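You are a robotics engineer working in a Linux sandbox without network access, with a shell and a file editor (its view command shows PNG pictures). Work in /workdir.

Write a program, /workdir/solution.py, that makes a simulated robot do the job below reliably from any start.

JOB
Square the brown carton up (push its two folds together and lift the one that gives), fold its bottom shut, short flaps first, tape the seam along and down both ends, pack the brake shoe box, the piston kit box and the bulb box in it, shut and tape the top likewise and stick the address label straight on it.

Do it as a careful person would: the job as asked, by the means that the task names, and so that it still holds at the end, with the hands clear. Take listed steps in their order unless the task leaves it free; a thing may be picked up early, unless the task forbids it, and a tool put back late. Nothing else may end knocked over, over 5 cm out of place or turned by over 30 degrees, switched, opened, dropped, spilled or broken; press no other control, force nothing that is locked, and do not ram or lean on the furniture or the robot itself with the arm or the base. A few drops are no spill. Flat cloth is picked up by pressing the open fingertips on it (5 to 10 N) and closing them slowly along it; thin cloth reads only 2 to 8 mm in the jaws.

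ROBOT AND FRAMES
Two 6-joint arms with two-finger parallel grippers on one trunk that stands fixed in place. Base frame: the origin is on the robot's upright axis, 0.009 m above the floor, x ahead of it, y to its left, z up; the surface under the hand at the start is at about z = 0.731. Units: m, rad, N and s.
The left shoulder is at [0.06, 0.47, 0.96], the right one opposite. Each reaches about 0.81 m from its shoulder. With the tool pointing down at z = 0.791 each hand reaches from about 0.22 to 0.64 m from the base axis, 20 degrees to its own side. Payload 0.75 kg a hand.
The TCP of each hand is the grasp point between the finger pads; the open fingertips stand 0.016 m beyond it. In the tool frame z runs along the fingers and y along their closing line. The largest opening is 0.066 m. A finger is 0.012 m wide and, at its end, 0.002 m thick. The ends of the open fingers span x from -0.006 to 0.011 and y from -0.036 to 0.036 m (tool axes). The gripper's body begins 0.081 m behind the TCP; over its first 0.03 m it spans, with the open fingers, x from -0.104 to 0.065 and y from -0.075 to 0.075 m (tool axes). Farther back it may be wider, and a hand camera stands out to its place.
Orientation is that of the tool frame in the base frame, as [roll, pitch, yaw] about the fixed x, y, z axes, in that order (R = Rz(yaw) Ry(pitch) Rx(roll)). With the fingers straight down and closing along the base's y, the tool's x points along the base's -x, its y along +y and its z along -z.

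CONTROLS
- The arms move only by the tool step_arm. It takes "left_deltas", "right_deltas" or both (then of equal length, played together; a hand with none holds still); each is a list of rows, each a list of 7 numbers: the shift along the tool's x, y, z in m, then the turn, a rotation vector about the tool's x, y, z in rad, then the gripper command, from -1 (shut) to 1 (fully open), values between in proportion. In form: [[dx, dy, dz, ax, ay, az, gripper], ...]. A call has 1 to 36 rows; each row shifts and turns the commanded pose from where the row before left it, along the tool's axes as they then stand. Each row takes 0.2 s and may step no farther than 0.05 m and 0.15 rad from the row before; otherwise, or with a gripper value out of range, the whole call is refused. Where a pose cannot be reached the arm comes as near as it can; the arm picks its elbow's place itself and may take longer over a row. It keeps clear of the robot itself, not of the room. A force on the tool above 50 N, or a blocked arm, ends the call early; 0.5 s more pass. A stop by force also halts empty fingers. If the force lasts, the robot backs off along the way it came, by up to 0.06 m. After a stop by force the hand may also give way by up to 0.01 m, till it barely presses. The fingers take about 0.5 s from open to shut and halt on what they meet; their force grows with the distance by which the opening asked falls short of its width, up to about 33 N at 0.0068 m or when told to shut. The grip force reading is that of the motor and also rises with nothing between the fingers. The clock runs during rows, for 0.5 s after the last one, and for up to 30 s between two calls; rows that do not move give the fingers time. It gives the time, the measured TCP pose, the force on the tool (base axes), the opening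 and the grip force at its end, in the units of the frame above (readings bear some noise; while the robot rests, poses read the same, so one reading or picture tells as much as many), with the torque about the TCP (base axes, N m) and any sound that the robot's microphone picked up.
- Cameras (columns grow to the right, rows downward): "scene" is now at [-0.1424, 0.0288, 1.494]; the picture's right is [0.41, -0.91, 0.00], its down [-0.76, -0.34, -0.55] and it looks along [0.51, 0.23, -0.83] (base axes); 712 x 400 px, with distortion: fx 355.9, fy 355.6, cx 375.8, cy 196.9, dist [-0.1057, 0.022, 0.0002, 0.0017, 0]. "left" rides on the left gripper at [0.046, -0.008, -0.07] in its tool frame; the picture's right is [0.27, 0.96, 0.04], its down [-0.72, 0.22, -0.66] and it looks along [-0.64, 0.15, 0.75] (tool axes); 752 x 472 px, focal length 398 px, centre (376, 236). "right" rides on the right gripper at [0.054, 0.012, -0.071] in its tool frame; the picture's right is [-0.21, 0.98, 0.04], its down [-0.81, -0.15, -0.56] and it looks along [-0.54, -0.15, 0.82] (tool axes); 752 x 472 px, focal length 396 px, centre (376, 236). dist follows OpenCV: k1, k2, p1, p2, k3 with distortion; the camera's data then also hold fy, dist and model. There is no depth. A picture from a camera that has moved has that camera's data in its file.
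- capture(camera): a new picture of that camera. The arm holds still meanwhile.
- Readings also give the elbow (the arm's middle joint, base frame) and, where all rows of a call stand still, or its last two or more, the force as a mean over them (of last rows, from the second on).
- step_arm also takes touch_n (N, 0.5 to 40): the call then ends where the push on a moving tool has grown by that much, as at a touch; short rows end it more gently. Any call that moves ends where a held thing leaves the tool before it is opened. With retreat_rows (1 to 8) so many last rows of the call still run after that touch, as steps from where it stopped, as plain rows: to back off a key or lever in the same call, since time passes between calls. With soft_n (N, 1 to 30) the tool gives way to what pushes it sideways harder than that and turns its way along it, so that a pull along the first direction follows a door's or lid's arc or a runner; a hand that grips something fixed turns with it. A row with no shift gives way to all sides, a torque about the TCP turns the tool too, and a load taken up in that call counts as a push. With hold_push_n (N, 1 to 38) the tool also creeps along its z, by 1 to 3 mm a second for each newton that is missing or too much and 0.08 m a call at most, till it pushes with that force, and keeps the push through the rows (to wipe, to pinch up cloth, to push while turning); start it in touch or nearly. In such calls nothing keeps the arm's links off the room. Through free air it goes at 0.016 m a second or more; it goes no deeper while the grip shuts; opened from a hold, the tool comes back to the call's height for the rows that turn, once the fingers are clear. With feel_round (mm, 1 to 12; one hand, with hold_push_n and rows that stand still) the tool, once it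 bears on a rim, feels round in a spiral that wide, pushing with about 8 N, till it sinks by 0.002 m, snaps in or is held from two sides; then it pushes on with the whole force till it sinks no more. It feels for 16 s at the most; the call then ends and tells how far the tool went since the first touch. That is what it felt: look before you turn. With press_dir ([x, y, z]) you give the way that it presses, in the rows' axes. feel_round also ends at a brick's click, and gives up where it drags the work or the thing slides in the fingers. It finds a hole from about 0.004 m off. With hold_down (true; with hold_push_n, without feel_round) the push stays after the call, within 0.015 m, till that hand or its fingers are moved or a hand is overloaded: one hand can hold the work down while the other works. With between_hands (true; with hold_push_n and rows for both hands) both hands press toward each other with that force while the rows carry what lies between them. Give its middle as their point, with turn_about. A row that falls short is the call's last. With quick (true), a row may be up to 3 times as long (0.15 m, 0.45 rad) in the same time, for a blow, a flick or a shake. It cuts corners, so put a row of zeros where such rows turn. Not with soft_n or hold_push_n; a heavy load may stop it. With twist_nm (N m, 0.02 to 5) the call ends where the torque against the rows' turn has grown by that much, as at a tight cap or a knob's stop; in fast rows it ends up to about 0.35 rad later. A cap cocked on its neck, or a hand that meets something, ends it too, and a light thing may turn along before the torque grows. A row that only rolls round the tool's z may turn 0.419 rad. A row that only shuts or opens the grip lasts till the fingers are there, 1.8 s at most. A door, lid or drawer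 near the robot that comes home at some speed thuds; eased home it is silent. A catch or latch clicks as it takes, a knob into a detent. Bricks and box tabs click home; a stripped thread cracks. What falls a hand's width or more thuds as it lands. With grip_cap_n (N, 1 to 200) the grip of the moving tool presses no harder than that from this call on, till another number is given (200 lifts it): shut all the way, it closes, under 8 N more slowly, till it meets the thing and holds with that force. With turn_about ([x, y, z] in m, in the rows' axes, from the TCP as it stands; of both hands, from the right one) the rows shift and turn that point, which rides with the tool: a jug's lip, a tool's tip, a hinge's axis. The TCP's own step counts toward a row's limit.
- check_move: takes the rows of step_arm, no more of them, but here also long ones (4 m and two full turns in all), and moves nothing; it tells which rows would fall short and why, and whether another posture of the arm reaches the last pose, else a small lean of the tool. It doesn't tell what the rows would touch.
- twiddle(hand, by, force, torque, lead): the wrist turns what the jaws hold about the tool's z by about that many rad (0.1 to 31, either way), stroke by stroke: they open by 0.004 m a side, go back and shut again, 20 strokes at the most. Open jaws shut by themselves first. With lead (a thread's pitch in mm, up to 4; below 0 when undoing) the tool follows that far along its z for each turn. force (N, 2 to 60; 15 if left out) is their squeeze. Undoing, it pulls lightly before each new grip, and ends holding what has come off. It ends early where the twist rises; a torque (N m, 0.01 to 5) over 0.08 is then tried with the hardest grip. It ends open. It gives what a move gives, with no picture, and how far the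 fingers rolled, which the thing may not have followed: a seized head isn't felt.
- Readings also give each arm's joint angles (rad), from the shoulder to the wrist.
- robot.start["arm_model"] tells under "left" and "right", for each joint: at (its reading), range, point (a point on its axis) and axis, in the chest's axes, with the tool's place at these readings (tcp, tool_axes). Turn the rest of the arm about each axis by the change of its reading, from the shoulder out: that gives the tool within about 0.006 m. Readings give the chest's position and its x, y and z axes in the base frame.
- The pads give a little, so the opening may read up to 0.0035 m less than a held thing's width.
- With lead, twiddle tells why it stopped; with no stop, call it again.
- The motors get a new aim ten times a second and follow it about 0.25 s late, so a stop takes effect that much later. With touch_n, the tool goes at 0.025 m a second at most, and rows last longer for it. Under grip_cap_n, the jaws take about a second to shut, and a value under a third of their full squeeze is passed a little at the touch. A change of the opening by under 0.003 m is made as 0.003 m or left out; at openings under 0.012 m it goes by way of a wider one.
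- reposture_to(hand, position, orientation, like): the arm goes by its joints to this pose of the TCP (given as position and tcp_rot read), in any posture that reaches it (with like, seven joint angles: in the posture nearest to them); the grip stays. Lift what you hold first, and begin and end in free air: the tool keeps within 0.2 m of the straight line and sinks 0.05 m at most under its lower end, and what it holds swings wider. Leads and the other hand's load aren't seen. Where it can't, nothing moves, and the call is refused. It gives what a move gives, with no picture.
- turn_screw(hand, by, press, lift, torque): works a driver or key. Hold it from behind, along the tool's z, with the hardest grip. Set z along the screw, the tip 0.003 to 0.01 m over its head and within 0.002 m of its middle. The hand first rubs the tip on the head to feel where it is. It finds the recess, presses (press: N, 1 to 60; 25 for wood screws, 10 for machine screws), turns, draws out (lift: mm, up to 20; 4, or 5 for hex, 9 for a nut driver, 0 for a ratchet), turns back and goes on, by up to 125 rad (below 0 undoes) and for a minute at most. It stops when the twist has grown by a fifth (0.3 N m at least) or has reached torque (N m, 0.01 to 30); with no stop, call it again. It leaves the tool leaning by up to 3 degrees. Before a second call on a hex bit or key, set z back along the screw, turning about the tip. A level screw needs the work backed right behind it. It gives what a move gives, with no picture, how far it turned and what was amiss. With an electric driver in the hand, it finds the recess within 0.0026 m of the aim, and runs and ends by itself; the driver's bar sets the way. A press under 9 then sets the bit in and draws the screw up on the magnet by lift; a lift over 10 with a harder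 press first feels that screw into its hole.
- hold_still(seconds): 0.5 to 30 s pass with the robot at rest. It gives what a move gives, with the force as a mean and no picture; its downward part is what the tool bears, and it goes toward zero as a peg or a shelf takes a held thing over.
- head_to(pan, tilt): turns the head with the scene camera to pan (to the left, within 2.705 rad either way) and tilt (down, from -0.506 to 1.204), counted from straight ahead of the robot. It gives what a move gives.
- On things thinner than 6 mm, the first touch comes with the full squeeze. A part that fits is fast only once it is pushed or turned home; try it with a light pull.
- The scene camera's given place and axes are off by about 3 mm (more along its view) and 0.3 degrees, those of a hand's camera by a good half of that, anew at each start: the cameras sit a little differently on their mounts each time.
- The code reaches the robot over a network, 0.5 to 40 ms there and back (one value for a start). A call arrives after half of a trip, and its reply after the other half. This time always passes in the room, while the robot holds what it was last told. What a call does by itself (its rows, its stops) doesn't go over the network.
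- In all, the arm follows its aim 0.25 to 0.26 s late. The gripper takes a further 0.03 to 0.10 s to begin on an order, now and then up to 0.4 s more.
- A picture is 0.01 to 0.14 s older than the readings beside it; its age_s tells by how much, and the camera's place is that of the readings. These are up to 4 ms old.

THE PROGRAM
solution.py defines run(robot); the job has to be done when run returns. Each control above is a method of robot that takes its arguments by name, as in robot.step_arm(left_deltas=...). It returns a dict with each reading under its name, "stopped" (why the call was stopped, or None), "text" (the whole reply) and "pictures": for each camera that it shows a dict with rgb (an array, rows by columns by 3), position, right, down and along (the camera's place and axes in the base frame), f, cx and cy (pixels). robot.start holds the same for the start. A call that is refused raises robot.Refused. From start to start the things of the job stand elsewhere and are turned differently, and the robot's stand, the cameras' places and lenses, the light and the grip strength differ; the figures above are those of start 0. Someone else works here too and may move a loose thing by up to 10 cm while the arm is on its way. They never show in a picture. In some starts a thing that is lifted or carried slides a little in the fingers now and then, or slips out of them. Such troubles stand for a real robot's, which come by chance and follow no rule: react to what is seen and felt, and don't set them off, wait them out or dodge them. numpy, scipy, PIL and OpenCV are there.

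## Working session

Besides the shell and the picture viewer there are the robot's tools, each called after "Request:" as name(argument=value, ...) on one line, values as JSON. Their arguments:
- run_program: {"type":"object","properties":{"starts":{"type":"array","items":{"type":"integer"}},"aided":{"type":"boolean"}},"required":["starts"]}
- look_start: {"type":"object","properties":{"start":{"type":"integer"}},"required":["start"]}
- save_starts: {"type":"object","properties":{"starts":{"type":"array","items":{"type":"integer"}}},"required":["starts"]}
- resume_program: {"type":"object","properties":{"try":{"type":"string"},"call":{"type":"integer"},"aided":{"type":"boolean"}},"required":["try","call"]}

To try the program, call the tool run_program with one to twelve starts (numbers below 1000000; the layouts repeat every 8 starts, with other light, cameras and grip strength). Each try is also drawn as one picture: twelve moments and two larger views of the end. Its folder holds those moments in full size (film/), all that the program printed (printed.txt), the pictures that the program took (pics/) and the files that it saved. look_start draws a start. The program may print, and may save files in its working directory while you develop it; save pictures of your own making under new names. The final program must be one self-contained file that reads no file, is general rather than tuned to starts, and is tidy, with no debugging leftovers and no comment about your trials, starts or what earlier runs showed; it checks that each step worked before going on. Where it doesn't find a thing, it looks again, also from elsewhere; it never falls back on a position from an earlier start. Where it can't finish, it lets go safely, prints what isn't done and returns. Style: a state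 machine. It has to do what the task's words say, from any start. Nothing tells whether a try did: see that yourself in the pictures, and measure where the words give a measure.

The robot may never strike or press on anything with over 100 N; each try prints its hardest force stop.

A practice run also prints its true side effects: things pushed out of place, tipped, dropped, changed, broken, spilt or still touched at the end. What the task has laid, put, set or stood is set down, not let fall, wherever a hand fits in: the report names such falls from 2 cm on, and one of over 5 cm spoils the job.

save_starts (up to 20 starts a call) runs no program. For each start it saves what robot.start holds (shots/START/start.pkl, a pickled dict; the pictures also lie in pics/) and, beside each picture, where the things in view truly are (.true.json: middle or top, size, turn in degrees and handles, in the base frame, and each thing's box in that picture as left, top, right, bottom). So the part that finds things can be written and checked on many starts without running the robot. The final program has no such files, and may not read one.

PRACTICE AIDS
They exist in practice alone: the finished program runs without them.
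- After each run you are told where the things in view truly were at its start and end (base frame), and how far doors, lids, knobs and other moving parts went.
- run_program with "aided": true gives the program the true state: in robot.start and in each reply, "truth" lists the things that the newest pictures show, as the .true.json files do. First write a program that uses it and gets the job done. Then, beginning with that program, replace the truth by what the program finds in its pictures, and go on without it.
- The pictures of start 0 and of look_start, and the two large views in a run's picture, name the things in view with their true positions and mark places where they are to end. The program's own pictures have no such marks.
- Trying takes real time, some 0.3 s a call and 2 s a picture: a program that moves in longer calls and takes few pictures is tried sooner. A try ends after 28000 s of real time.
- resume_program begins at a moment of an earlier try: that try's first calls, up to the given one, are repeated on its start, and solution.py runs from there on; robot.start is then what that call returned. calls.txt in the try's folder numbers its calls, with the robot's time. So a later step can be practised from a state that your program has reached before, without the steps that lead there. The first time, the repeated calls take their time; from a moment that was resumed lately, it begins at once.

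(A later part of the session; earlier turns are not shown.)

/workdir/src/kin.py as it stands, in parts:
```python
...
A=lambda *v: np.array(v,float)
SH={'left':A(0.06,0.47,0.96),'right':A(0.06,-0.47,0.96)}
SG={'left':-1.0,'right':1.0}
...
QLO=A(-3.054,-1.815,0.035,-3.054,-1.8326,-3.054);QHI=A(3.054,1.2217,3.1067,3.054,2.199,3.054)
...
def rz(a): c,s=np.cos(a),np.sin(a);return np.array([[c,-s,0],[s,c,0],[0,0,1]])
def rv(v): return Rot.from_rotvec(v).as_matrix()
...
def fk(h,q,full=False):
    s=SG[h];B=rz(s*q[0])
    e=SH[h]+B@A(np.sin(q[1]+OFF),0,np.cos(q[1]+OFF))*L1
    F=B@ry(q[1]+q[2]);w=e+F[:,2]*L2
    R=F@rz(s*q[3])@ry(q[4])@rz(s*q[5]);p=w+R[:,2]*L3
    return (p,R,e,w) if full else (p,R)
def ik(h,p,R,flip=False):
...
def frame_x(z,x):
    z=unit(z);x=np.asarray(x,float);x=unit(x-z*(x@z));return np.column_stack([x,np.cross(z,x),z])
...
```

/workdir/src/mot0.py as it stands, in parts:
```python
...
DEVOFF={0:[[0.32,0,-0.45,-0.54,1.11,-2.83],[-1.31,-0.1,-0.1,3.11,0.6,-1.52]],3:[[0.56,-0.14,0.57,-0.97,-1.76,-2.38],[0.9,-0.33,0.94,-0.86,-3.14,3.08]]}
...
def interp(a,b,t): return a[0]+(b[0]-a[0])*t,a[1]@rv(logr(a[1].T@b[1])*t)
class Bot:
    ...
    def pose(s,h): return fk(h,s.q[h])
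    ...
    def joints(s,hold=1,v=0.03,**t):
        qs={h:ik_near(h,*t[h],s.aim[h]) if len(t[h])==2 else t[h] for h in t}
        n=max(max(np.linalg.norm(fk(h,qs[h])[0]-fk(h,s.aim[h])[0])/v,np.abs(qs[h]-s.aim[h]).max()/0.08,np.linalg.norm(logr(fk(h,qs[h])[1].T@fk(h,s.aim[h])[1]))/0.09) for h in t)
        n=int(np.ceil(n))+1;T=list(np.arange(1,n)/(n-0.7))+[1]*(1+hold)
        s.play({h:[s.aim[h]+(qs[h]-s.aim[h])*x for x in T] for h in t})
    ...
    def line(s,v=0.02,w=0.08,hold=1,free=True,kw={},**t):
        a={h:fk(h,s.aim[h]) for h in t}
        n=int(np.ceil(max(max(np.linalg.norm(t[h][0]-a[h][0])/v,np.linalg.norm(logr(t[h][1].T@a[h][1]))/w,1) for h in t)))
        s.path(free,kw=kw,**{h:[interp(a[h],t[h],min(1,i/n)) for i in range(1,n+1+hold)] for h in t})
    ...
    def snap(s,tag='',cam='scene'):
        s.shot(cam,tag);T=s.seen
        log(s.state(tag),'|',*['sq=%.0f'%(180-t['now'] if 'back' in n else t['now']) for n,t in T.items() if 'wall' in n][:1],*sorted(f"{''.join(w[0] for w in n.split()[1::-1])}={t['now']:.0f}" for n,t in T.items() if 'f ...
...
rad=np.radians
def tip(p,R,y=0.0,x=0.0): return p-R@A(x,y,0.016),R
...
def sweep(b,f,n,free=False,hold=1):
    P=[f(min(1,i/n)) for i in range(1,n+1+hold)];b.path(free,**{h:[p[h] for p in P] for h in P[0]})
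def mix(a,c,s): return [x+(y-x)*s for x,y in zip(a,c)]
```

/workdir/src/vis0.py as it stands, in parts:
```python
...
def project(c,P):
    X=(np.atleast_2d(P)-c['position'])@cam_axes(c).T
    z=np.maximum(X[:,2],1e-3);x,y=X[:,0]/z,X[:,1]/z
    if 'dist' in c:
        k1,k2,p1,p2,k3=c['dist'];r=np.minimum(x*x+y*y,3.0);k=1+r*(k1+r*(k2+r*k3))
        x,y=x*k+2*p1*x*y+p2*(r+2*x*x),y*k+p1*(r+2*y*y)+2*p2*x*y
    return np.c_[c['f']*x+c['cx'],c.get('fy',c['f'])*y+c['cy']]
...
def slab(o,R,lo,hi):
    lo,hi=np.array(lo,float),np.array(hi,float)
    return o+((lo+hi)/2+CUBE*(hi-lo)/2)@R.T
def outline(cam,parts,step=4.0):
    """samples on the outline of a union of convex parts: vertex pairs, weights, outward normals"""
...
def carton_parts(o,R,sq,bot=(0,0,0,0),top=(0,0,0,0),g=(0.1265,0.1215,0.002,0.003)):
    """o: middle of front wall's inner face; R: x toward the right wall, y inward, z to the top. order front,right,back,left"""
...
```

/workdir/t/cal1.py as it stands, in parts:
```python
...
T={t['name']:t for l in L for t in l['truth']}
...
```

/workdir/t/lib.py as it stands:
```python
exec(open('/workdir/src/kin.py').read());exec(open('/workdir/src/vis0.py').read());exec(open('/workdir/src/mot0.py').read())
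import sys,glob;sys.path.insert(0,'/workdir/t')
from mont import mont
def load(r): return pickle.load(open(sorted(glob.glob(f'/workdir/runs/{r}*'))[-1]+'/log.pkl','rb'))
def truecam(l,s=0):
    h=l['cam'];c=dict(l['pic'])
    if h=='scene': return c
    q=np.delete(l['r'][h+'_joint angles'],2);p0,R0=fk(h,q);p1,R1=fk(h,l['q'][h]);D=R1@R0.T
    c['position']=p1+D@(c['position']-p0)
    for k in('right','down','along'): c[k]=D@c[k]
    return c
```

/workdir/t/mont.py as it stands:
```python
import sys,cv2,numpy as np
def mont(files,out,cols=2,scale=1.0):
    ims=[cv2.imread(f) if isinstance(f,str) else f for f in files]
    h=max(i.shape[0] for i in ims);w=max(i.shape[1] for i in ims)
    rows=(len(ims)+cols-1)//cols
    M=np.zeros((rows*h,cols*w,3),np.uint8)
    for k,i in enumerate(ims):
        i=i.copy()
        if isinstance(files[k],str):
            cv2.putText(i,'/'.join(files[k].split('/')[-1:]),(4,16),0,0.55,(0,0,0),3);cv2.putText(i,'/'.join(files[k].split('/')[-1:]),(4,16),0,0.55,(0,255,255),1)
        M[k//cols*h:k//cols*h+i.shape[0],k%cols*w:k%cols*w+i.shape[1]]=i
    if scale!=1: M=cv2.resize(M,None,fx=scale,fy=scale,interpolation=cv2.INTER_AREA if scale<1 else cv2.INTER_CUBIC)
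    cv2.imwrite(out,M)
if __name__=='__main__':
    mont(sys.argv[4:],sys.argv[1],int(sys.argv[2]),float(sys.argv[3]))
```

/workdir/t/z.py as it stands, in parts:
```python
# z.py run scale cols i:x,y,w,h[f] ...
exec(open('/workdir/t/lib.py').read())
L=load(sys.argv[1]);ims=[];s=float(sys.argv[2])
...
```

View /workdir/t/a.png

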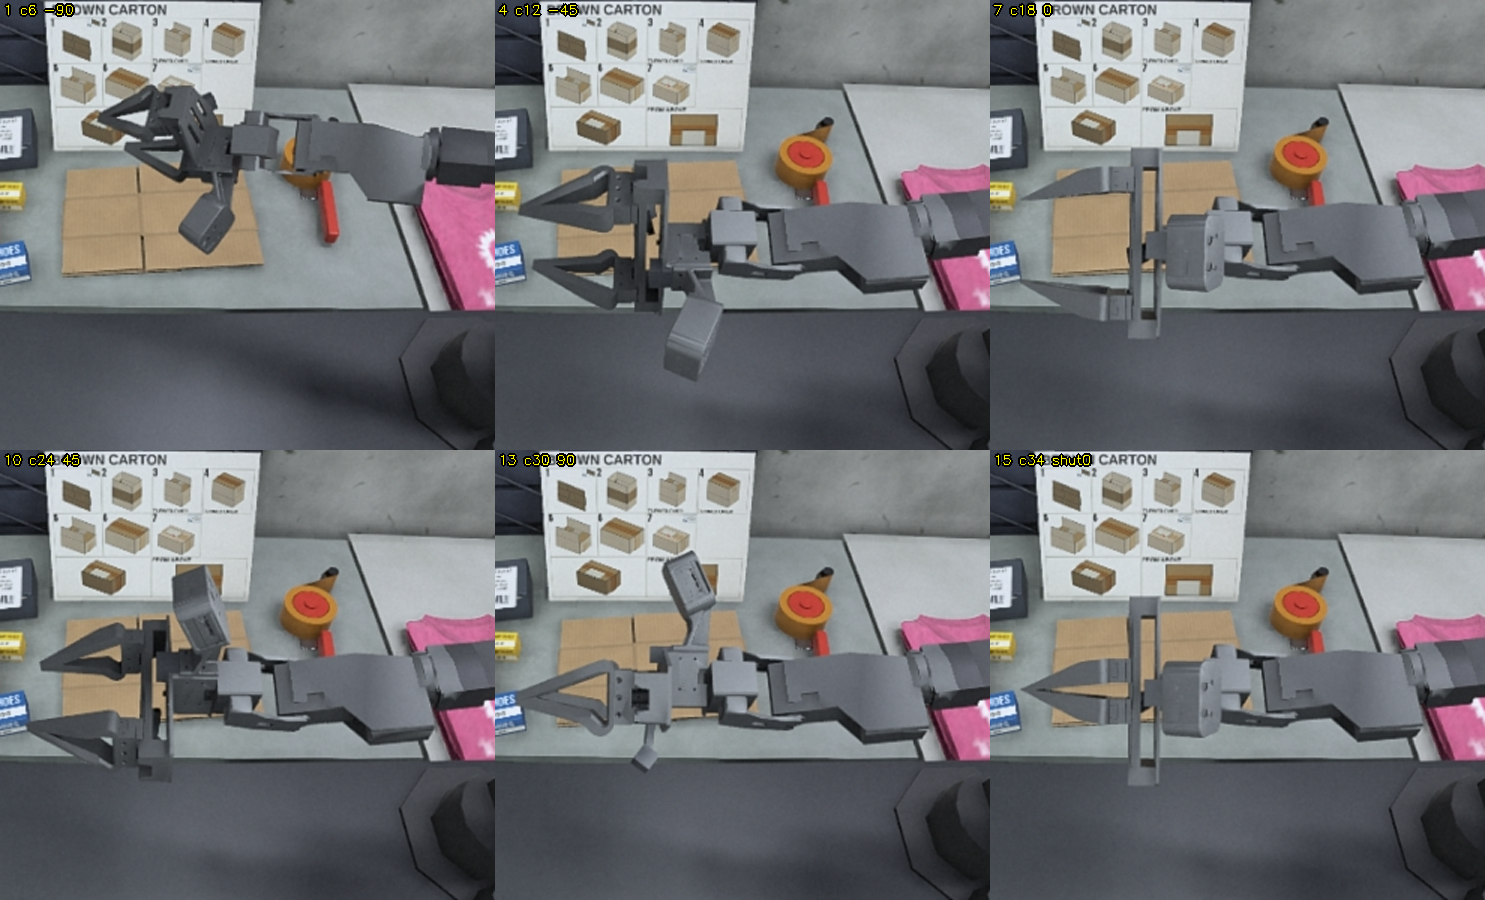

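```bash
cd /workdir && cat > t/h.py <<'E'
exec(open('/workdir/t/lib.py').read())
L=load('035');ims=[]
for i,ax in ((7,1),(13,0)):
    l=L[i];p,R=fk('right',l['q']['right']);s=2.6
    zz,aa=np.meshgrid(np.arange(30,-230,-1/s),np.arange(-125,110,1/s))
    P=p+zz.reshape(-1,1)*R[:,2]/1000+aa.reshape(-1,1)*R[:,ax]/1000
    uv=project(l['pic'],P).reshape(*zz.shape,2).astype(np.float32)-0.5
    im=cv2.remap(l['pic']['rgb'][...,::-1].copy(),uv[...,0],uv[...,1],cv2.INTER_CUBIC);im=np.clip(im*1.3,0,255).astype(np.uint8);o=im.copy()
    for z in range(20,-230,-20): cv2.line(o,(int((30-z)*s),0),(int((30-z)*s),999),(0,255,255),1);cv2.putText(im,str(z),(int((30-z)*s)-10,12),0,0.4,(0,0,255),1)
    for a in range(-120,110,20): cv2.line(o,(0,int((a+125)*s)),(999,int((a+125)*s)),(0,255,255),1);cv2.putText(im,str(a),(640,int((a+125)*s)),0,0.4,(0,0,255),1)
    ims.append(cv2.addWeighted(im,0.75,o,0.25,0))
mont(ims,'/workdir/t/a.png',2)
E
python3 t/h.py
```

```text
(no output)
```

View /workdir/t/a.png

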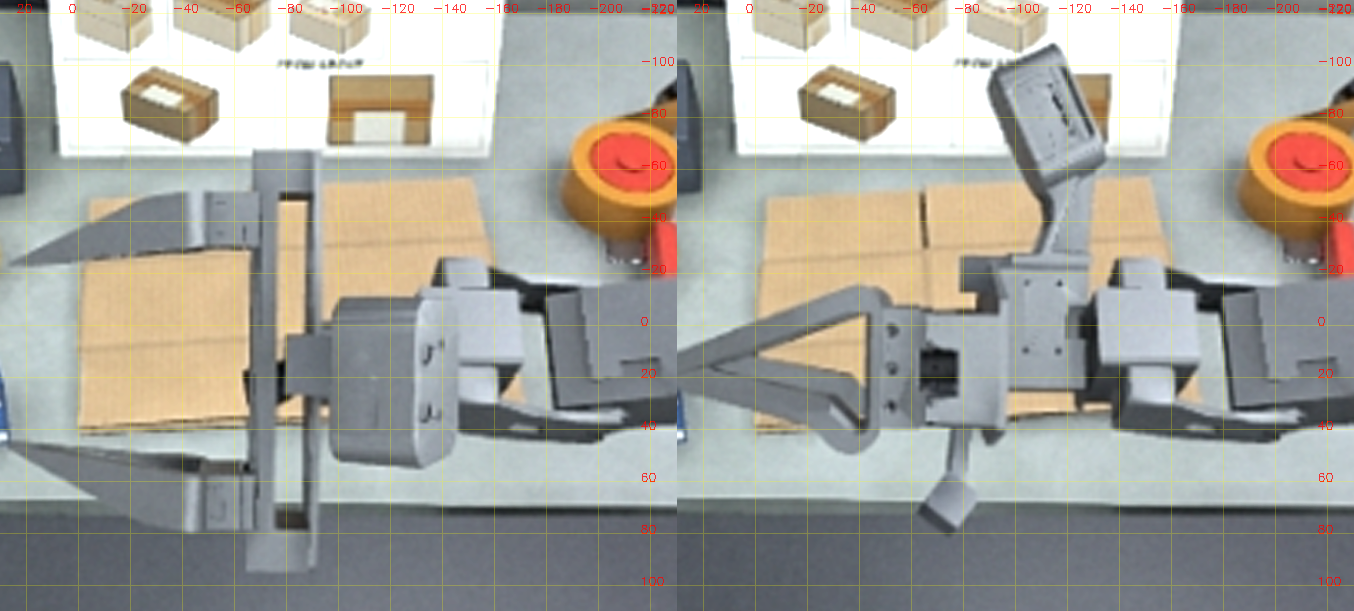

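```bash
cd /workdir && cat t/cal2.py | head -80; cat > t/h2.py <<'E'
exec(open('/workdir/t/lib.py').read())
ims=[]
for run,idx in (('035',(1,4,7,10,13,15)),('033',(0,9)),('034',(9,)),('031',(0,4)),('030',(0,))):
  L=load(run)
  for i in idx:
    l=L[i];h='right';w=l['r'][h+'_gripper_width']/2;s=5;pts=[]
    for q in (l['q'][h],np.delete(l['r'][h+'_joint angles'],2)):
        p,R=fk(h,q);pts.append(project(l['pic'],[p+R@A(0,y,0.016) for y in(-w,w)]))
    c=pts[0].mean(0).astype(int)-36;im=cv2.resize(l['pic']['rgb'][c[1]:c[1]+72,c[0]:c[0]+72,::-1],None,fx=s,fy=s,interpolation=cv2.INTER_CUBIC)
    for P,col in zip(pts,((0,255,0),(0,0,255))):
        for u in P: cv2.circle(im,tuple(((u-c)*s).astype(int).tolist()),3,col,-1)
    ims.append(im);print(run,i,np.degrees(l['q'][h]).round())
mont(ims,'/workdir/t/a.png',4)
E
python3 t/h2.py
```

```text
exec(open('src/kin.py').read());exec(open('src/vis0.py').read())
import sys
def grav(h,q):
    p,R,e,w=fk(h,q,True);J=jac(h,q);ax=J[3:].T;pt=[SH[h],SH[h],e,w,w,w]
    ms=[(0.8,(SH[h]+e*2)/3,2),(0.75,(e+w)/2,3),(0.7,w+R[:,2]*0.085-R[:,0]*0.012,6)]
    return np.array([sum(ax[j]@np.cross(c-pt[j],A(0,0,-9.8*m)) for m,c,n in ms if j<n) for j in range(6)])
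D=[]
for k,run in enumerate(sys.argv[1:]):
    res=pickle.load(open(run+'/cal.pkl','rb'))
    for m,h in enumerate(SH):
        prev=ik(h,A(0.35,0.45,1.08) if h=='left' else A(0.3,-0.55,1.08),DOWN)
        for hh,q,x,W in res:
            if hh==h: D.append((k*2+m,h,q,np.clip((q-prev)/0.01,-1,1),x,np.linalg.cholesky(W).T,grav(h,q)));prev=q
n=max(d[0] for d in D)+1
for mode in ('o','od','og','odg','odgs','ods'):
    def f(z):
        o=z[:6*n].reshape(n,6);b=z[6*n:].reshape(3,6)
        return np.r_[np.concatenate([S@(jac(h,q)@(o[k]+b[0]*dr*('d' in mode)+b[1]*g*('g' in mode)+b[2]*np.tanh(g/0.03)*(np.arange(6)>2)*('s' in mode))-x) for k,h,q,dr,x,S,g in D]),z*2]
    r=least_squares(f,np.zeros(6*n+18),loss='soft_l1',f_scale=5)
    print(mode,r.cost,np.degrees(r.x[6*n:]).round(2))
print(np.degrees(r.x[:6*n]).reshape(n,6).round(2))
035 1 [ 67.  -2. 110. -36.  -2. -75.]
035 4 [ 84.   0. 109. -20. -20. -62.]
035 7 [ 83.   0. 109. -19. -21. -17.]
035 10 [ 83.  -0. 110. -18. -20.  27.]
035 13 [ 83.   0. 110. -20. -21.  73.]
035 15 [ 83.   0. 109. -20. -20. -16.]
033 0 [ 15.  10. 112.  62.  78. -72.]
033 9 [  11.   14.  101.   59.   85. -129.]
034 9 [  11.   16.  100.   59.   86. -129.]
031 0 [  15.   22.   95.   56.   79. -115.]
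031 4 [ 24.  15.  79.  30.  85. -88.]
030 0 [  16.   40.  108.   93.   70. -146.]
```

View /workdir/t/a.png

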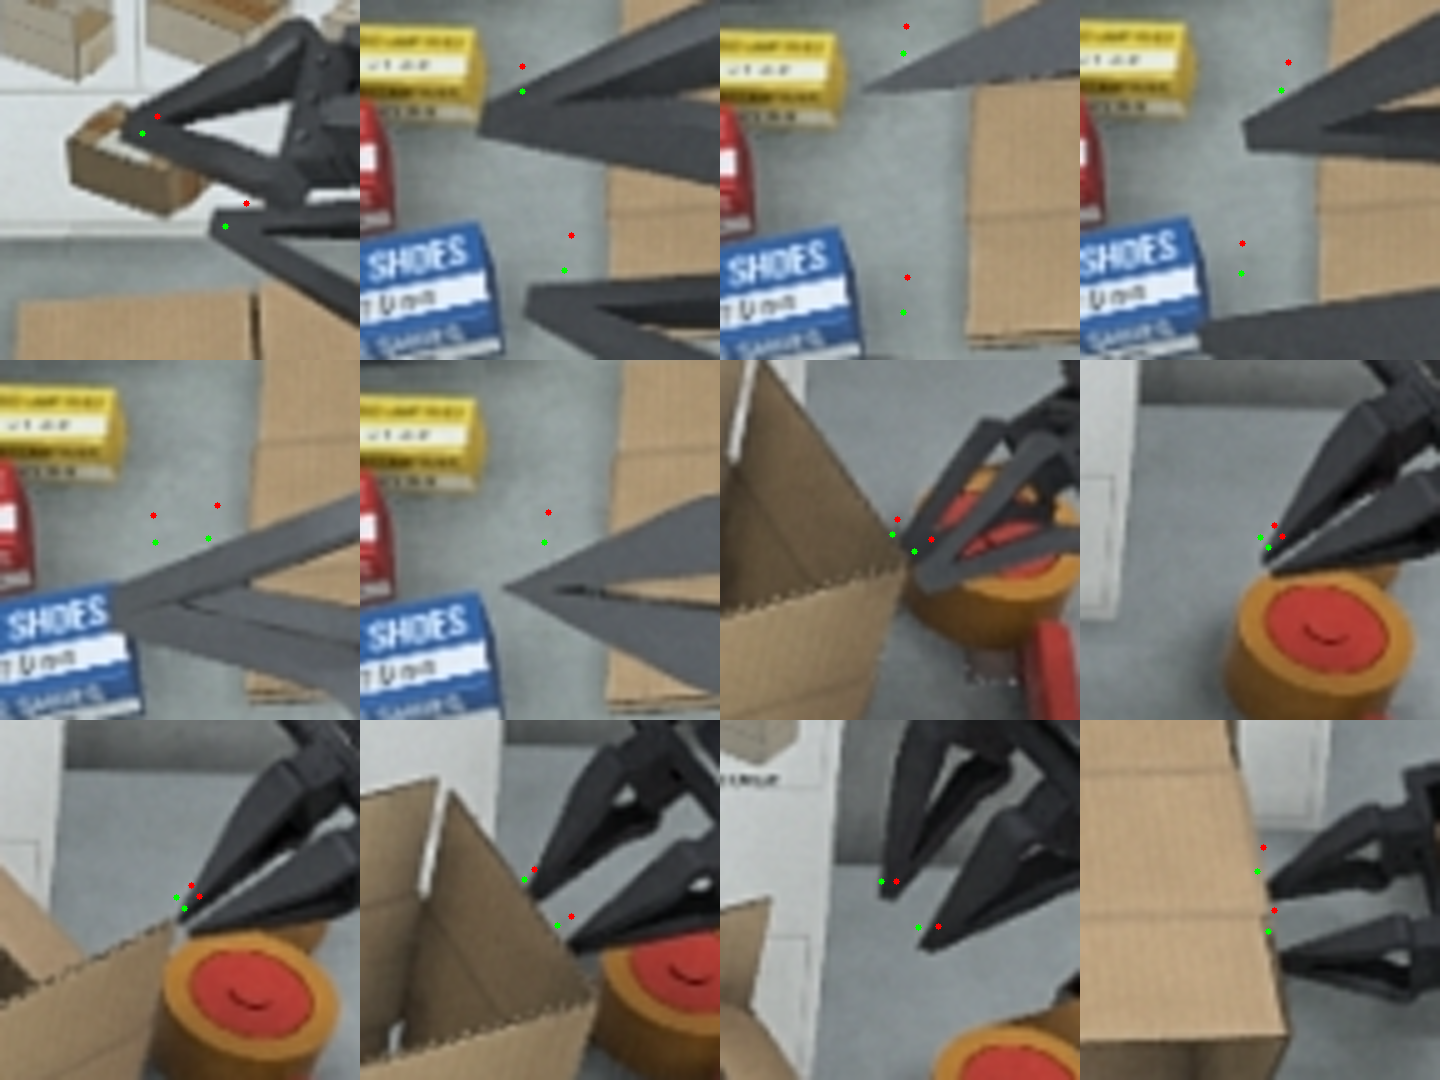

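```bash
cd /workdir && cat t/cal1.py; cat > t/h3.py <<'E'
exec(open('/workdir/t/lib.py').read())
ims=[]
for run,i,sq in (('035',0,2),('033',0,90)):
    l=load(run)[i];T={t['name']:t for t in l['truth']};t=T['brown carton'];print(t,l['pic']['position'],l['pic']['along'])
    u=rz(rad(-86.8 if sq==2 else -70))[:,0];w=np.cross(Z,u)
    R=np.column_stack([u,Z,-w]) if sq==2 else np.column_stack([u,w,Z])
    parts=carton_parts(A(*t['centre'])+R[:,1]*0.002,R,rad(sq));U=outline(l['pic'],parts)[4];s=4
    c=U.min(0).astype(int)-10;im=cv2.resize(l['pic']['rgb'][c[1]:c[1]+150,c[0]:c[0]+165,::-1],None,fx=s,fy=s,interpolation=cv2.INTER_CUBIC)
    for u in U: cv2.circle(im,tuple(((u-c)*s).astype(int).tolist()),2,(0,255,0),-1)
    ims.append(im)
mont(ims,'/workdir/t/a.png',2)
E
python3 t/h3.py; ls runs/*/cal.pkl; cat runs/035*/log.txt | head -8
```

```text
exec(open('src/kin.py').read());exec(open('src/vis0.py').read())
import sys;sys.path.insert(0,'t')
from mont import *
L=pickle.load(open(sys.argv[1]+'/log.pkl','rb'))
T={t['name']:t for l in L for t in l['truth']}
cs=np.array([T[n]['centre'] for n in T if n.startswith('brown carton') and 'centre' in T[n]])
u=np.mean([np.subtract(T['brown carton back '+a]['centre'],T['brown carton left '+a]['centre']) for a in('wall','top flap','bottom flap')],0);u[2]=0;u=unit(u)
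R=np.column_stack([u,A(0,0,1),np.cross(u,A(0,0,1))]);o=A(*T['brown carton']['centre'])+A(0,0,0.0024)
parts=carton_parts(o,R,np.radians(2))
bx=[]
for n in ('brake shoe box','piston kit box','bulb box'):
    t=T[n];bx.append(slab(A(*t['centre']),rz(np.radians(t['yaw'])),-A(*t['size'])/2,A(*t['size'])/2))
def moved(c,x,tcp):
    D=rv(x[3:]);c=dict(c);c['position']=tcp+x[:3]+D@(c['position']-tcp)
    for k in('right','down','along'): c[k]=D@c[k]
    return c
ims=[];res=[]
for l in L:
    c=l['pic'];h=l['cam'];im=cv2.GaussianBlur(c['rgb'].astype(np.float32),(0,0),0.7)
    br=(im[...,0]-im[...,2])/(im.sum(2)+30)
    blind=((im.sum(2)<np.percentile(im.sum(2),85)*0.55)&(br<0.06)).astype(np.uint8);blind=cv2.morphologyEx(blind,cv2.MORPH_OPEN,np.ones((9,9)))
    tcp,Rt=fk(h,l['q'][h]) if h!='scene' else (c['position'],np.eye(3))
    x=np.zeros(6);V=np.vstack(parts)
    for reach in ((50,40,25,15,8,4,3) if h!='scene' else (8,4,3)):
        I,J,t,N,U=outline(moved(c,x,tcp),parts);d,ok=seek(br,blind,U,N,reach,0.04)
        P=(V[I]+(V[J]-V[I])*t[:,None])[ok];G=(U+N*d[:,None])[ok];N=N[ok]
        r=least_squares(lambda x:np.r_[((project(moved(c,x,tcp),P)-G)*N).sum(1)/(reach/3),x[:3]/0.01,x[3:]/0.1],x,loss='cauchy',x_scale=0.01);x=r.x
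    sd=np.sqrt(np.diag(np.linalg.inv(r.jac.T@r.jac)))
    print(h[0],ok.sum(),np.median(abs(r.fun)).round(2),'dp',(x[:3]*1000).round(1),'dr',np.degrees(x[3:]).round(1),'tool',np.degrees(Rt.T@x[3:]).round(1),'sd',(sd[:3]*1000).max().round(1),np.degrees(sd[3:]).max().round(1),'dq',np.degrees(np.linalg.solve(jac(h,l['q'][h]),x)).round(1) if h!='scene' else '',l['q'].get(h,A(0)).round(1))
    if h!='scene': res.append((h,l['q'][h],x,r.jac.T@r.jac))
    im=c['rgb'][...,::-1].copy()
    for p,k in zip(U,ok): cv2.circle(im,(int(p[0]),int(p[1])),1,(0,255,0) if k else (0,0,255),-1)
    ims.append(im)
pickle.dump(res,open(sys.argv[1]+'/cal.pkl','wb'))
mont(ims[0:18:3],'t/a.png',3,0.65)
{'name': 'brown carton', 'centre': [0.428, 0.043, 0.735], 'size': [0.22, 0.101, 0.004], 'yaw': -87.0, 'tilt': 0, 'foot_top_z': [0.733, 0.736]} [-0.1343 -0.0001  1.4963] [ 0.5809 -0.0004 -0.814 ]
{'name': 'brown carton', 'centre': [0.302, -0.1, 0.859], 'size': [0.22, 0.101, 0.004], 'yaw': -70.0, 'tilt': 90, 'foot_top_z': [0.809, 0.91]} [-0.1342 -0.0001  1.4964] [ 0.5828 -0.0004 -0.8126]
runs/004_start0/cal.pkl
runs/004_start3/cal.pkl
3 bg l(349,449,1079) e(-1,-1,-1) F(0,-1,-6) w66 r(298,-552,1076) e(-2,-2,-4) F(8,-2,4) w66 |
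   note ["right hand out of reach, approached as far as the arm can: row 16 (row 16: the arm can't take that pose from this posture; short by 0.015 m and 0.052 rad)"]
6 -90 r(261,17,1110) e(161,-53,-50) F(-1,-6,-1) w66 | sq=2
8 -75 r(100,72,1170) e(0,2,10) F(0,-8,0) w66 |
10 -60 r(101,69,1159) e(1,-1,-1) F(-1,0,4) w66 |
12 -45 r(98,70,1158) e(-2,0,-2) F(0,-5,-4) w66 |
14 -30 r(101,70,1162) e(1,0,2) F(1,6,1) w66 |
16 -15 r(100,70,1157) e(0,0,-3) F(0,2,-4) w66 |
```

View /workdir/t/a.png

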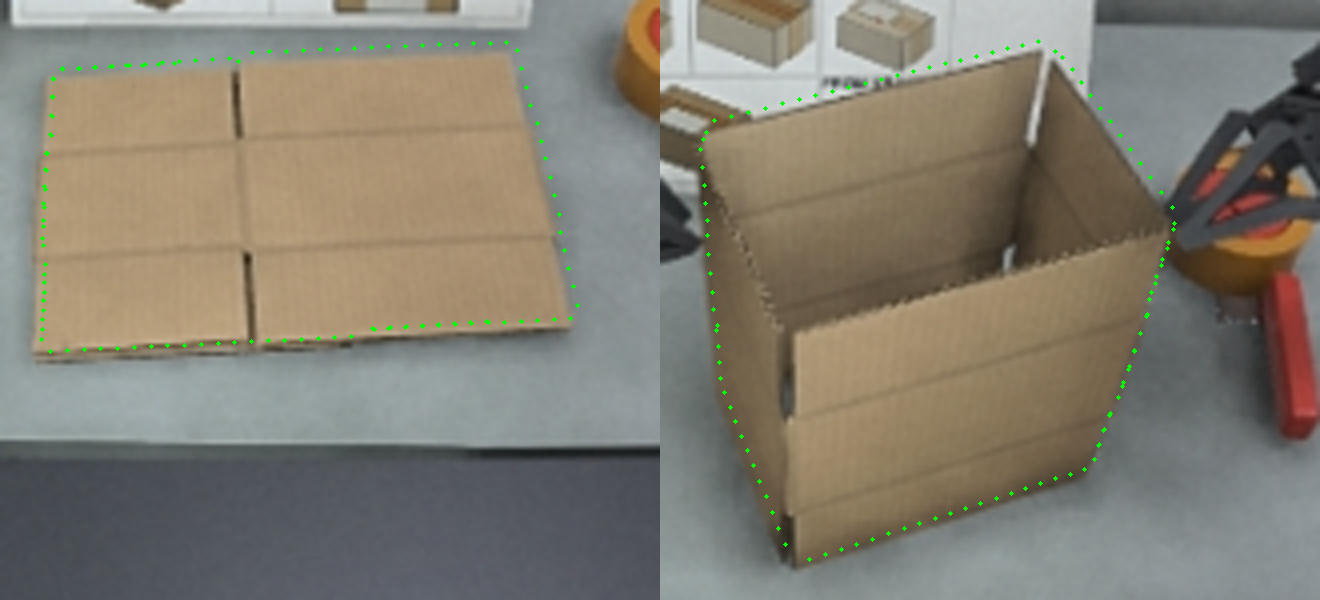

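```bash
cd /workdir
cat > t/hand.py <<'E'
exec(open('/workdir/t/lib.py').read())
import itertools
def hand_parts(op):
    P={}
    for s in (1,-1):
        V=[]
        for z,x0,x1,t in((16,-2,10,2),(-30,-17,24,20),(-52,-25,30,24),(-79,-17,24,24)):
            V+=[(x,s*(op*500+y),z) for x in(x0,x1) for y in(0,t)]
        P['f+' if s>0 else 'f-']=np.array(V)/1000
    bx=lambda lo,hi: slab(np.zeros(3),np.eye(3),lo,hi)/1000
    P['rail']=bx((-17,-75,-104),(24,75,-79));P['cam']=bx((24,-18,-95),(65,22,-73));P['wrist']=bx((-38,-27,-215),(27,27,-95))
    P['block']=np.array([(x,y,z) for x,z in((-100,-98),(-117,-126),(-74,-146),(-60,-120),(-38,-120),(-38,-140)) for y in(-25,25)])/1000
    return P
from scipy.spatial import ConvexHull
def dense(V,step=0.004):
    H=ConvexHull(V);out=[]
    for a,b,c in V[H.simplices]:
        n=int(max(np.linalg.norm(b-a),np.linalg.norm(c-a),np.linalg.norm(c-b))/step)+1
        out+=[a+(b-a)*i/n+(c-a)*j/n for i in range(n+1) for j in range(n+1-i)]
    out=np.array(out);_,i=np.unique(np.round(out/step*2).astype(int),axis=0,return_index=True);return np.vstack([V,out[i]])
_c={}
def hand_pts(pose,op):
    k=round(op,3)
    if k not in _c: _c[k]={n:dense(V) for n,V in hand_parts(op).items()}
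    return {n:pose[0]+V@pose[1].T for n,V in _c[k].items()}
def sdf(B,P):
    c=B.mean(0);E=np.array([B[4]-B[0],B[2]-B[0],B[1]-B[0]]);n=np.linalg.norm(E,axis=1);q=np.abs((P-c)@(E/n[:,None]).T)-n/2
    return (np.linalg.norm(np.maximum(q,0),axis=1)+np.minimum(q.max(1),0)).min()
def panels(c,u,ang):
    w=np.cross(Z,u);P=carton_parts(c-w*0.075-Z*0.0505,np.column_stack([u,w,Z]),np.pi/2,top=rad(ang))
    return {n+k:P[3*i+j] for i,n in enumerate('NRFL') for k,j in(('wall',0),('flap',2))}
def margin(h,P):
    best=-99
    for f in(0,1):
        q=ik(h,*P,f)
        if q is not None: best=max(best,np.degrees(min((q-QLO).min(),(QHI-q).min())))
    return best
E
cat > t/p1.py <<'E'
exec(open('/workdir/t/hand.py').read())
c=A(0.3725,-0.0755,0.9095);u=rz(rad(-69.5))[:,0];w=np.cross(Z,u)
for pitch in (45,60,75,90):
  for r in (0.06,):
    print('pitch',pitch,'r',r)
    for s,tau in ((0.022,25),(0.03,30),(0.05,32),(0.07,32),(0.09,28),(0.10,20),(0.108,10),(0.112,2)):
        t=rad(pitch);R=rv(u*rad(tau))@frame_x(-u*np.cos(t)-Z*np.sin(t),u*np.sin(t)-Z*np.cos(t))
        P=tip(c+u*(0.112-r)+w*(0.077-s)-Z*0.005,R,y=0.035,x=0.009);H=hand_pts(P,0.066)
        al=90
        while al>0 and sdf(panels(c,u,(0,93,al,93))['Fflap'],H['f-'])>0: al-=2
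        B=panels(c,u,(0,93,al,93));D=sorted((round(sdf(B[k],H[n])*1000),n,k) for k in B for n in H if (n,k) not in(('f+','Rflap'),))
        print('  ',s,tau,'al',al,'m',round(margin('right',P)),D[:4])
E
python3 t/p1.py
```

```text
pitch 45 r 0.06
   0.022 25 al 0 m 43 [(9, 'rail', 'Fflap'), (12, 'f-', 'Fflap'), (16, 'f+', 'Rwall'), (18, 'cam', 'Fflap')]
   0.03 30 al 0 m 46 [(0, 'f-', 'Fflap'), (14, 'f+', 'Rwall'), (16, 'rail', 'Fflap'), (19, 'cam', 'Fflap')]
   0.05 32 al 14 m 50 [(-2, 'f-', 'Fflap'), (13, 'f+', 'Rwall'), (17, 'rail', 'Nflap'), (20, 'rail', 'Fflap')]
   0.07 32 al 28 m 53 [(-1, 'f-', 'Fflap'), (0, 'rail', 'Nflap'), (13, 'f+', 'Rwall'), (18, 'f+', 'Nflap')]
   0.09 28 al 50 m 55 [(-2, 'rail', 'Nflap'), (-1, 'f-', 'Fflap'), (2, 'f+', 'Nflap'), (15, 'f+', 'Rwall')]
   0.1 20 al 66 m 54 [(-2, 'rail', 'Nflap'), (-1, 'f-', 'Fflap'), (2, 'f+', 'Nflap'), (18, 'f+', 'Rwall')]
   0.108 10 al 84 m 51 [(-2, 'rail', 'Nflap'), (0, 'f-', 'Fflap'), (7, 'f+', 'Nflap'), (11, 'f-', 'Rflap')]
   0.112 2 al 90 m 47 [(-2, 'f-', 'Fflap'), (-1, 'rail', 'Nflap'), (2, 'f-', 'Rflap'), (15, 'f+', 'Nflap')]
pitch 60 r 0.06
   0.022 25 al 0 m 46 [(5, 'cam', 'Fflap'), (11, 'rail', 'Fflap'), (12, 'f-', 'Fflap'), (18, 'f+', 'Fwall')]
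   0.03 30 al 0 m 50 [(0, 'f-', 'Fflap'), (17, 'cam', 'Fflap'), (19, 'rail', 'Fflap'), (26, 'f+', 'Fflap')]
   0.05 32 al 14 m 54 [(-2, 'f-', 'Fflap'), (6, 'rail', 'Nflap'), (22, 'cam', 'Fflap'), (25, 'rail', 'Fflap')]
   0.07 32 al 28 m 57 [(-2, 'rail', 'Nflap'), (-1, 'f-', 'Fflap'), (13, 'f+', 'Nflap'), (27, 'cam', 'Fflap')]
   0.09 28 al 50 m 59 [(-2, 'f+', 'Nflap'), (-2, 'rail', 'Nflap'), (-1, 'f-', 'Fflap'), (25, 'wrist', 'Nflap')]
   0.1 20 al 66 m 57 [(-2, 'rail', 'Nflap'), (-1, 'f+', 'Nflap'), (0, 'f-', 'Fflap'), (23, 'f-', 'Rflap')]
   0.108 10 al 82 m 53 [(-2, 'rail', 'Nflap'), (-1, 'f-', 'Fflap'), (7, 'f+', 'Nflap'), (11, 'f-', 'Rflap')]
   0.112 2 al 90 m 49 [(-2, 'f-', 'Fflap'), (-1, 'rail', 'Nflap'), (2, 'f-', 'Rflap'), (15, 'f+', 'Nflap')]
pitch 75 r 0.06
   0.022 25 al 0 m 46 [(12, 'cam', 'Fflap'), (12, 'f-', 'Fflap'), (18, 'f+', 'Fwall'), (19, 'f+', 'Fflap')]
   0.03 30 al 0 m 50 [(0, 'f-', 'Fflap'), (23, 'cam', 'Fflap'), (26, 'f+', 'Fflap'), (26, 'f+', 'Fwall')]
   0.05 32 al 14 m 54 [(-2, 'f-', 'Fflap'), (4, 'rail', 'Nflap'), (29, 'cam', 'Fflap'), (31, 'f+', 'Nflap')]
   0.07 32 al 28 m 57 [(-2, 'rail', 'Nflap'), (-1, 'f-', 'Fflap'), (11, 'f+', 'Nflap'), (32, 'f-', 'Fwall')]
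   0.09 28 al 50 m 59 [(-2, 'f+', 'Nflap'), (-2, 'rail', 'Nflap'), (-1, 'f-', 'Fflap'), (25, 'wrist', 'Nflap')]
   0.1 20 al 66 m 56 [(-2, 'rail', 'Nflap'), (-1, 'f+', 'Nflap'), (0, 'f-', 'Fflap'), (23, 'f-', 'Rflap')]
   0.108 10 al 82 m 52 [(-1, 'f-', 'Fflap'), (0, 'rail', 'Nflap'), (7, 'f+', 'Nflap'), (12, 'f-', 'Rflap')]
   0.112 2 al 90 m 48 [(-2, 'f-', 'Fflap'), (2, 'f-', 'Rflap'), (5, 'rail', 'Nflap'), (15, 'f+', 'Nflap')]
pitch 90 r 0.06
   0.022 25 al 0 m 43 [(12, 'f-', 'Fflap'), (18, 'f+', 'Fwall'), (19, 'f+', 'Fflap'), (24, 'cam', 'Fflap')]
   0.03 30 al 0 m 47 [(0, 'f-', 'Fflap'), (26, 'f+', 'Fwall'), (27, 'f+', 'Fflap'), (28, 'rail', 'Nflap')]
   0.05 32 al 14 m 51 [(-2, 'f-', 'Fflap'), (4, 'rail', 'Nflap'), (32, 'f-', 'Fwall'), (33, 'f+', 'Nflap')]
   0.07 32 al 28 m 54 [(-2, 'rail', 'Nflap'), (-1, 'f-', 'Fflap'), (13, 'f+', 'Nflap'), (33, 'f-', 'Fwall')]
   0.09 28 al 50 m 55 [(-2, 'f+', 'Nflap'), (-2, 'rail', 'Nflap'), (-1, 'f-', 'Fflap'), (27, 'wrist', 'Nflap')]
   0.1 20 al 66 m 53 [(-1, 'f+', 'Nflap'), (0, 'f-', 'Fflap'), (0, 'rail', 'Nflap'), (23, 'f-', 'Rflap')]
   0.108 10 al 82 m 48 [(-1, 'f-', 'Fflap'), (7, 'f+', 'Nflap'), (7, 'rail', 'Nflap'), (12, 'f-', 'Rflap')]
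   0.112 2 al 90 m 44 [(-2, 'f-', 'Fflap'), (2, 'f-', 'Rflap'), (13, 'rail', 'Nflap'), (15, 'f+', 'Nflap')]
```

```bash
cd /workdir && cat > t/p1.py <<'E'
exec(open('/workdir/t/hand.py').read())
c=A(0.3725,-0.0755,0.9095);u=rz(rad(-69.5))[:,0];w=np.cross(Z,u)
for side in (1,-1):
 for pitch,r,yaw in ((38,0.05,0),(36,0.052,10),(34,0.055,20)):
    print('side',side,'pitch',pitch,'r',r,'yaw',yaw)
    for s,tau,k in ((0.025,25,0),(0.035,30,0),(0.05,32,0.3),(0.07,34,0.7),(0.088,32,1),(0.10,22,0.8),(0.108,10,0.5),(0.11,2,0.3)):
        t=rad(pitch);R=rz(rad(yaw*k*side))@rv(u*rad(tau*side))@frame_x(-u*np.cos(t)-Z*np.sin(t),u*np.sin(t)-Z*np.cos(t))
        P=tip(c+u*(0.112-r)+side*w*(0.077-s)-Z*0.005,R,y=0.035*side,x=0.009);H=hand_pts(P,0.066)
        al=90;fo,fi,fl=('f-','f+','Fflap') if side>0 else ('f+','f-','Nflap');an=lambda al:(0,93,al,93) if side>0 else (al,93,0,93)
        while al>0 and sdf(panels(c,u,an(al))[fl],H[fo])>0: al-=2
        B=panels(c,u,an(al));D=sorted((round(sdf(B[k],H[n])*1000),n,k) for k in B for n in H if (n,k) not in((fi,'Rflap'),(fo,fl)))
        print('  ',s,tau,'al',al,round(sdf(B[fl],H[fo])*1000),'m',round(margin('right',P)),D[:3])
E
python3 t/p1.py
```

```text
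side 1 pitch 38 r 0.05 yaw 0
   0.025 25 al 0 9 m 41 [(7, 'f+', 'Rwall'), (20, 'rail', 'Fflap'), (21, 'f+', 'Fflap')]
   0.035 30 al 2 -2 m 45 [(5, 'f+', 'Rwall'), (25, 'rail', 'Fflap'), (31, 'f+', 'Fflap')]
   0.05 32 al 14 -2 m 48 [(4, 'f+', 'Rwall'), (28, 'rail', 'Fflap'), (29, 'rail', 'Nflap')]
   0.07 34 al 30 0 m 51 [(3, 'f+', 'Rwall'), (14, 'rail', 'Nflap'), (22, 'f+', 'Nflap')]
   0.088 32 al 46 -1 m 53 [(4, 'f+', 'Rwall'), (6, 'f+', 'Nflap'), (14, 'rail', 'Nflap')]
   0.1 22 al 64 0 m 50 [(4, 'f+', 'Nflap'), (8, 'f+', 'Rwall'), (14, 'rail', 'Nflap')]
   0.108 10 al 84 0 m 49 [(10, 'f+', 'Nflap'), (11, 'f-', 'Rflap'), (12, 'f+', 'Rwall')]
   0.11 2 al 90 -2 m 46 [(1, 'f-', 'Rflap'), (13, 'rail', 'Nflap'), (15, 'f+', 'Rwall')]
side 1 pitch 36 r 0.052 yaw 10
   0.025 25 al 0 9 m 40 [(6, 'f+', 'Rwall'), (19, 'rail', 'Fflap'), (21, 'f+', 'Fflap')]
   0.035 30 al 2 -2 m 44 [(4, 'f+', 'Rwall'), (24, 'rail', 'Fflap'), (31, 'f+', 'Fflap')]
   0.05 32 al 14 -1 m 45 [(3, 'f+', 'Rwall'), (24, 'rail', 'Fflap'), (31, 'f-', 'Fwall')]
   0.07 34 al 28 -1 m 46 [(2, 'f+', 'Rwall'), (26, 'rail', 'Nflap'), (27, 'rail', 'Fflap')]
   0.088 32 al 46 -1 m 43 [(2, 'f+', 'Rwall'), (16, 'f+', 'Nflap'), (26, 'rail', 'Nflap')]
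   0.1 22 al 64 -1 m 42 [(6, 'f+', 'Rwall'), (12, 'f+', 'Nflap'), (22, 'rail', 'Nflap')]
   0.108 10 al 84 0 m 46 [(11, 'f+', 'Rwall'), (11, 'f-', 'Rflap'), (14, 'f+', 'Nflap')]
   0.11 2 al 90 -2 m 44 [(1, 'f-', 'Rflap'), (14, 'f+', 'Rwall'), (16, 'rail', 'Nflap')]
side 1 pitch 34 r 0.055 yaw 20
   0.025 25 al 0 9 m 40 [(5, 'f+', 'Rwall'), (17, 'rail', 'Fflap'), (21, 'f+', 'Fflap')]
   0.035 30 al 2 -2 m 43 [(3, 'f+', 'Rwall'), (22, 'rail', 'Fflap'), (31, 'cam', 'Fflap')]
   0.05 32 al 14 0 m 43 [(2, 'f+', 'Rwall'), (21, 'rail', 'Fflap'), (28, 'cam', 'Fflap')]
   0.07 34 al 30 -1 m 38 [(0, 'f+', 'Rwall'), (20, 'rail', 'Fflap'), (23, 'cam', 'Fflap')]
   0.088 32 al 50 0 m 33 [(1, 'f+', 'Rwall'), (22, 'cam', 'Fflap'), (24, 'rail', 'Fflap')]
   0.1 22 al 64 -1 m 33 [(5, 'f+', 'Rwall'), (19, 'f+', 'Nflap'), (25, 'cam', 'Fflap')]
   0.108 10 al 84 0 m 43 [(10, 'f+', 'Rwall'), (11, 'f-', 'Rflap'), (18, 'f+', 'Nflap')]
   0.11 2 al 90 -2 m 42 [(2, 'f-', 'Rflap'), (13, 'f+', 'Rwall'), (18, 'f-', 'Rwall')]
side -1 pitch 38 r 0.05 yaw 0
   0.025 25 al 0 9 m 45 [(7, 'f-', 'Rwall'), (20, 'rail', 'Nflap'), (21, 'f-', 'Nflap')]
   0.035 30 al 2 -2 m 41 [(5, 'f-', 'Rwall'), (25, 'rail', 'Nflap'), (31, 'f-', 'Nflap')]
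   0.05 32 al 14 -2 m 38 [(4, 'f-', 'Rwall'), (28, 'rail', 'Nflap'), (29, 'rail', 'Fflap')]
   0.07 34 al 30 0 m 35 [(3, 'f-', 'Rwall'), (14, 'rail', 'Fflap'), (22, 'f-', 'Fflap')]
   0.088 32 al 46 -1 m 35 [(4, 'f-', 'Rwall'), (6, 'f-', 'Fflap'), (14, 'rail', 'Fflap')]
   0.1 22 al 64 0 m 38 [(4, 'f-', 'Fflap'), (8, 'f-', 'Rwall'), (14, 'rail', 'Fflap')]
   0.108 10 al 84 0 m 42 [(10, 'f-', 'Fflap'), (11, 'f+', 'Rflap'), (12, 'f-', 'Rwall')]
   0.11 2 al 90 -2 m 45 [(1, 'f+', 'Rflap'), (13, 'rail', 'Fflap'), (15, 'f-', 'Rwall')]
side -1 pitch 36 r 0.052 yaw 10
   0.025 25 al 0 9 m 46 [(6, 'f-', 'Rwall'), (19, 'rail', 'Nflap'), (21, 'f-', 'Nflap')]
   0.035 30 al 2 -2 m 41 [(4, 'f-', 'Rwall'), (24, 'rail', 'Nflap'), (31, 'f-', 'Nflap')]
   0.05 32 al 14 -1 m 42 [(3, 'f-', 'Rwall'), (24, 'rail', 'Nflap'), (31, 'cam', 'Nflap')]
   0.07 34 al 28 -1 m 41 [(2, 'f-', 'Rwall'), (26, 'rail', 'Fflap'), (27, 'rail', 'Nflap')]
   0.088 32 al 46 -1 m 41 [(2, 'f-', 'Rwall'), (16, 'f-', 'Fflap'), (26, 'rail', 'Fflap')]
   0.1 22 al 64 -1 m 42 [(6, 'f-', 'Rwall'), (12, 'f-', 'Fflap'), (22, 'rail', 'Fflap')]
   0.108 10 al 84 0 m 44 [(11, 'f+', 'Rflap'), (11, 'f-', 'Rwall'), (14, 'f-', 'Fflap')]
   0.11 2 al 90 -2 m 46 [(1, 'f+', 'Rflap'), (14, 'f-', 'Rwall'), (16, 'rail', 'Fflap')]
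side -1 pitch 34 r 0.055 yaw 20
   0.025 25 al 0 9 m 46 [(5, 'f-', 'Rwall'), (17, 'rail', 'Nflap'), (21, 'f-', 'Nflap')]
   0.035 30 al 2 -2 m 42 [(3, 'f-', 'Rwall'), (22, 'rail', 'Nflap'), (31, 'cam', 'Nflap')]
   0.05 32 al 14 0 m 45 [(2, 'f-', 'Rwall'), (21, 'rail', 'Nflap'), (28, 'cam', 'Nflap')]
   0.07 34 al 30 -1 m 45 [(0, 'f-', 'Rwall'), (20, 'rail', 'Nflap'), (23, 'cam', 'Nflap')]
   0.088 32 al 50 0 m 46 [(1, 'f-', 'Rwall'), (22, 'cam', 'Nflap'), (24, 'rail', 'Nflap')]
   0.1 22 al 64 -1 m 46 [(5, 'f-', 'Rwall'), (19, 'f-', 'Fflap'), (25, 'cam', 'Nflap')]
   0.108 10 al 84 0 m 46 [(10, 'f-', 'Rwall'), (11, 'f+', 'Rflap'), (18, 'f-', 'Fflap')]
   0.11 2 al 90 -2 m 46 [(2, 'f+', 'Rflap'), (13, 'f-', 'Rwall'), (18, 'f+', 'Rwall')]
```

```bash
cd /workdir && cat > exp/f7.py <<'E'
START=3
WATCH=['brown carton']
def shut(b,c,u):
    w=np.cross(Z,u)   # c: centre of the plane of the long hinges
    def Rh(h,pitch):
        n=-SG[h]*u;t=rad(pitch);return frame_x(n*np.cos(t)-Z*np.sin(t),-Z)
    def short(h,al,out=0.0,r=0.052):
        n=-SG[h]*u;al=rad(al);return c-Z*0.004-n*0.112+(Z*np.cos(al)+n*np.sin(al))*r+(Z*np.sin(al)-n*np.cos(al))*(0.002+out)
    def S(h,al,out=0,side=0): return tip(short(h,al,out)+w*side,Rh(h,43),x=np.interp(al,[40,60],[-0.002,0.009]))
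    b.g['left']=b.g['right']=-0.5
    b.joints(**{h:S(h,0,0.05) for h in SH});b.line(**{h:S(h,0,0.01) for h in SH});b.snap('pre')
    sweep(b,lambda s:{h:S(h,102*s,0,0.025*s*s) for h in SH},20);b.snap('short')
    b.line(left=S('left',108,0,0.025),free=False,v=0.003)
    def B(s,tau,k,al=96,out=0.0,back=0.0):
        R=rz(rad(-12*k))@rv(-u*rad(tau))@Rh('right',43)
        return dict(right=tip(short('right',al,out)-w*(0.077-s)-R[:,2]*back,R,y=-0.035,x=np.interp(al,[40,60],[0,0.009])))
    b.line(right=S('right',45,0.01,0.02));b.line(right=S('right',20,0.07));b.g['right']=1
    b.line(**B(0.025,25,0,50,0,0.09));b.line(**B(0.025,25,0,50,0,0.01));b.snap('astride')
    sweep(b,lambda s:B(0.025,25,0,50+48*s),10);b.snap('down')
    K=((0.025,25,0),(0.035,30,0),(0.05,32,0.3),(0.07,34,0.7),(0.088,32,1),(0.10,22,0.8),(0.108,10,0.5),(0.11,2,0.3))
    for a,e in zip(K,K[1:]): sweep(b,lambda s:B(*mix(a,e,s)),4);b.snap(str(e[0]))
def main(b): shut(b,A(0.3745,-0.074,0.9095),rz(rad(-70))[:,0])
E
./mk exp/f7.py; python3 t/dry.py 030 -1
```

```text
dry done 27
```

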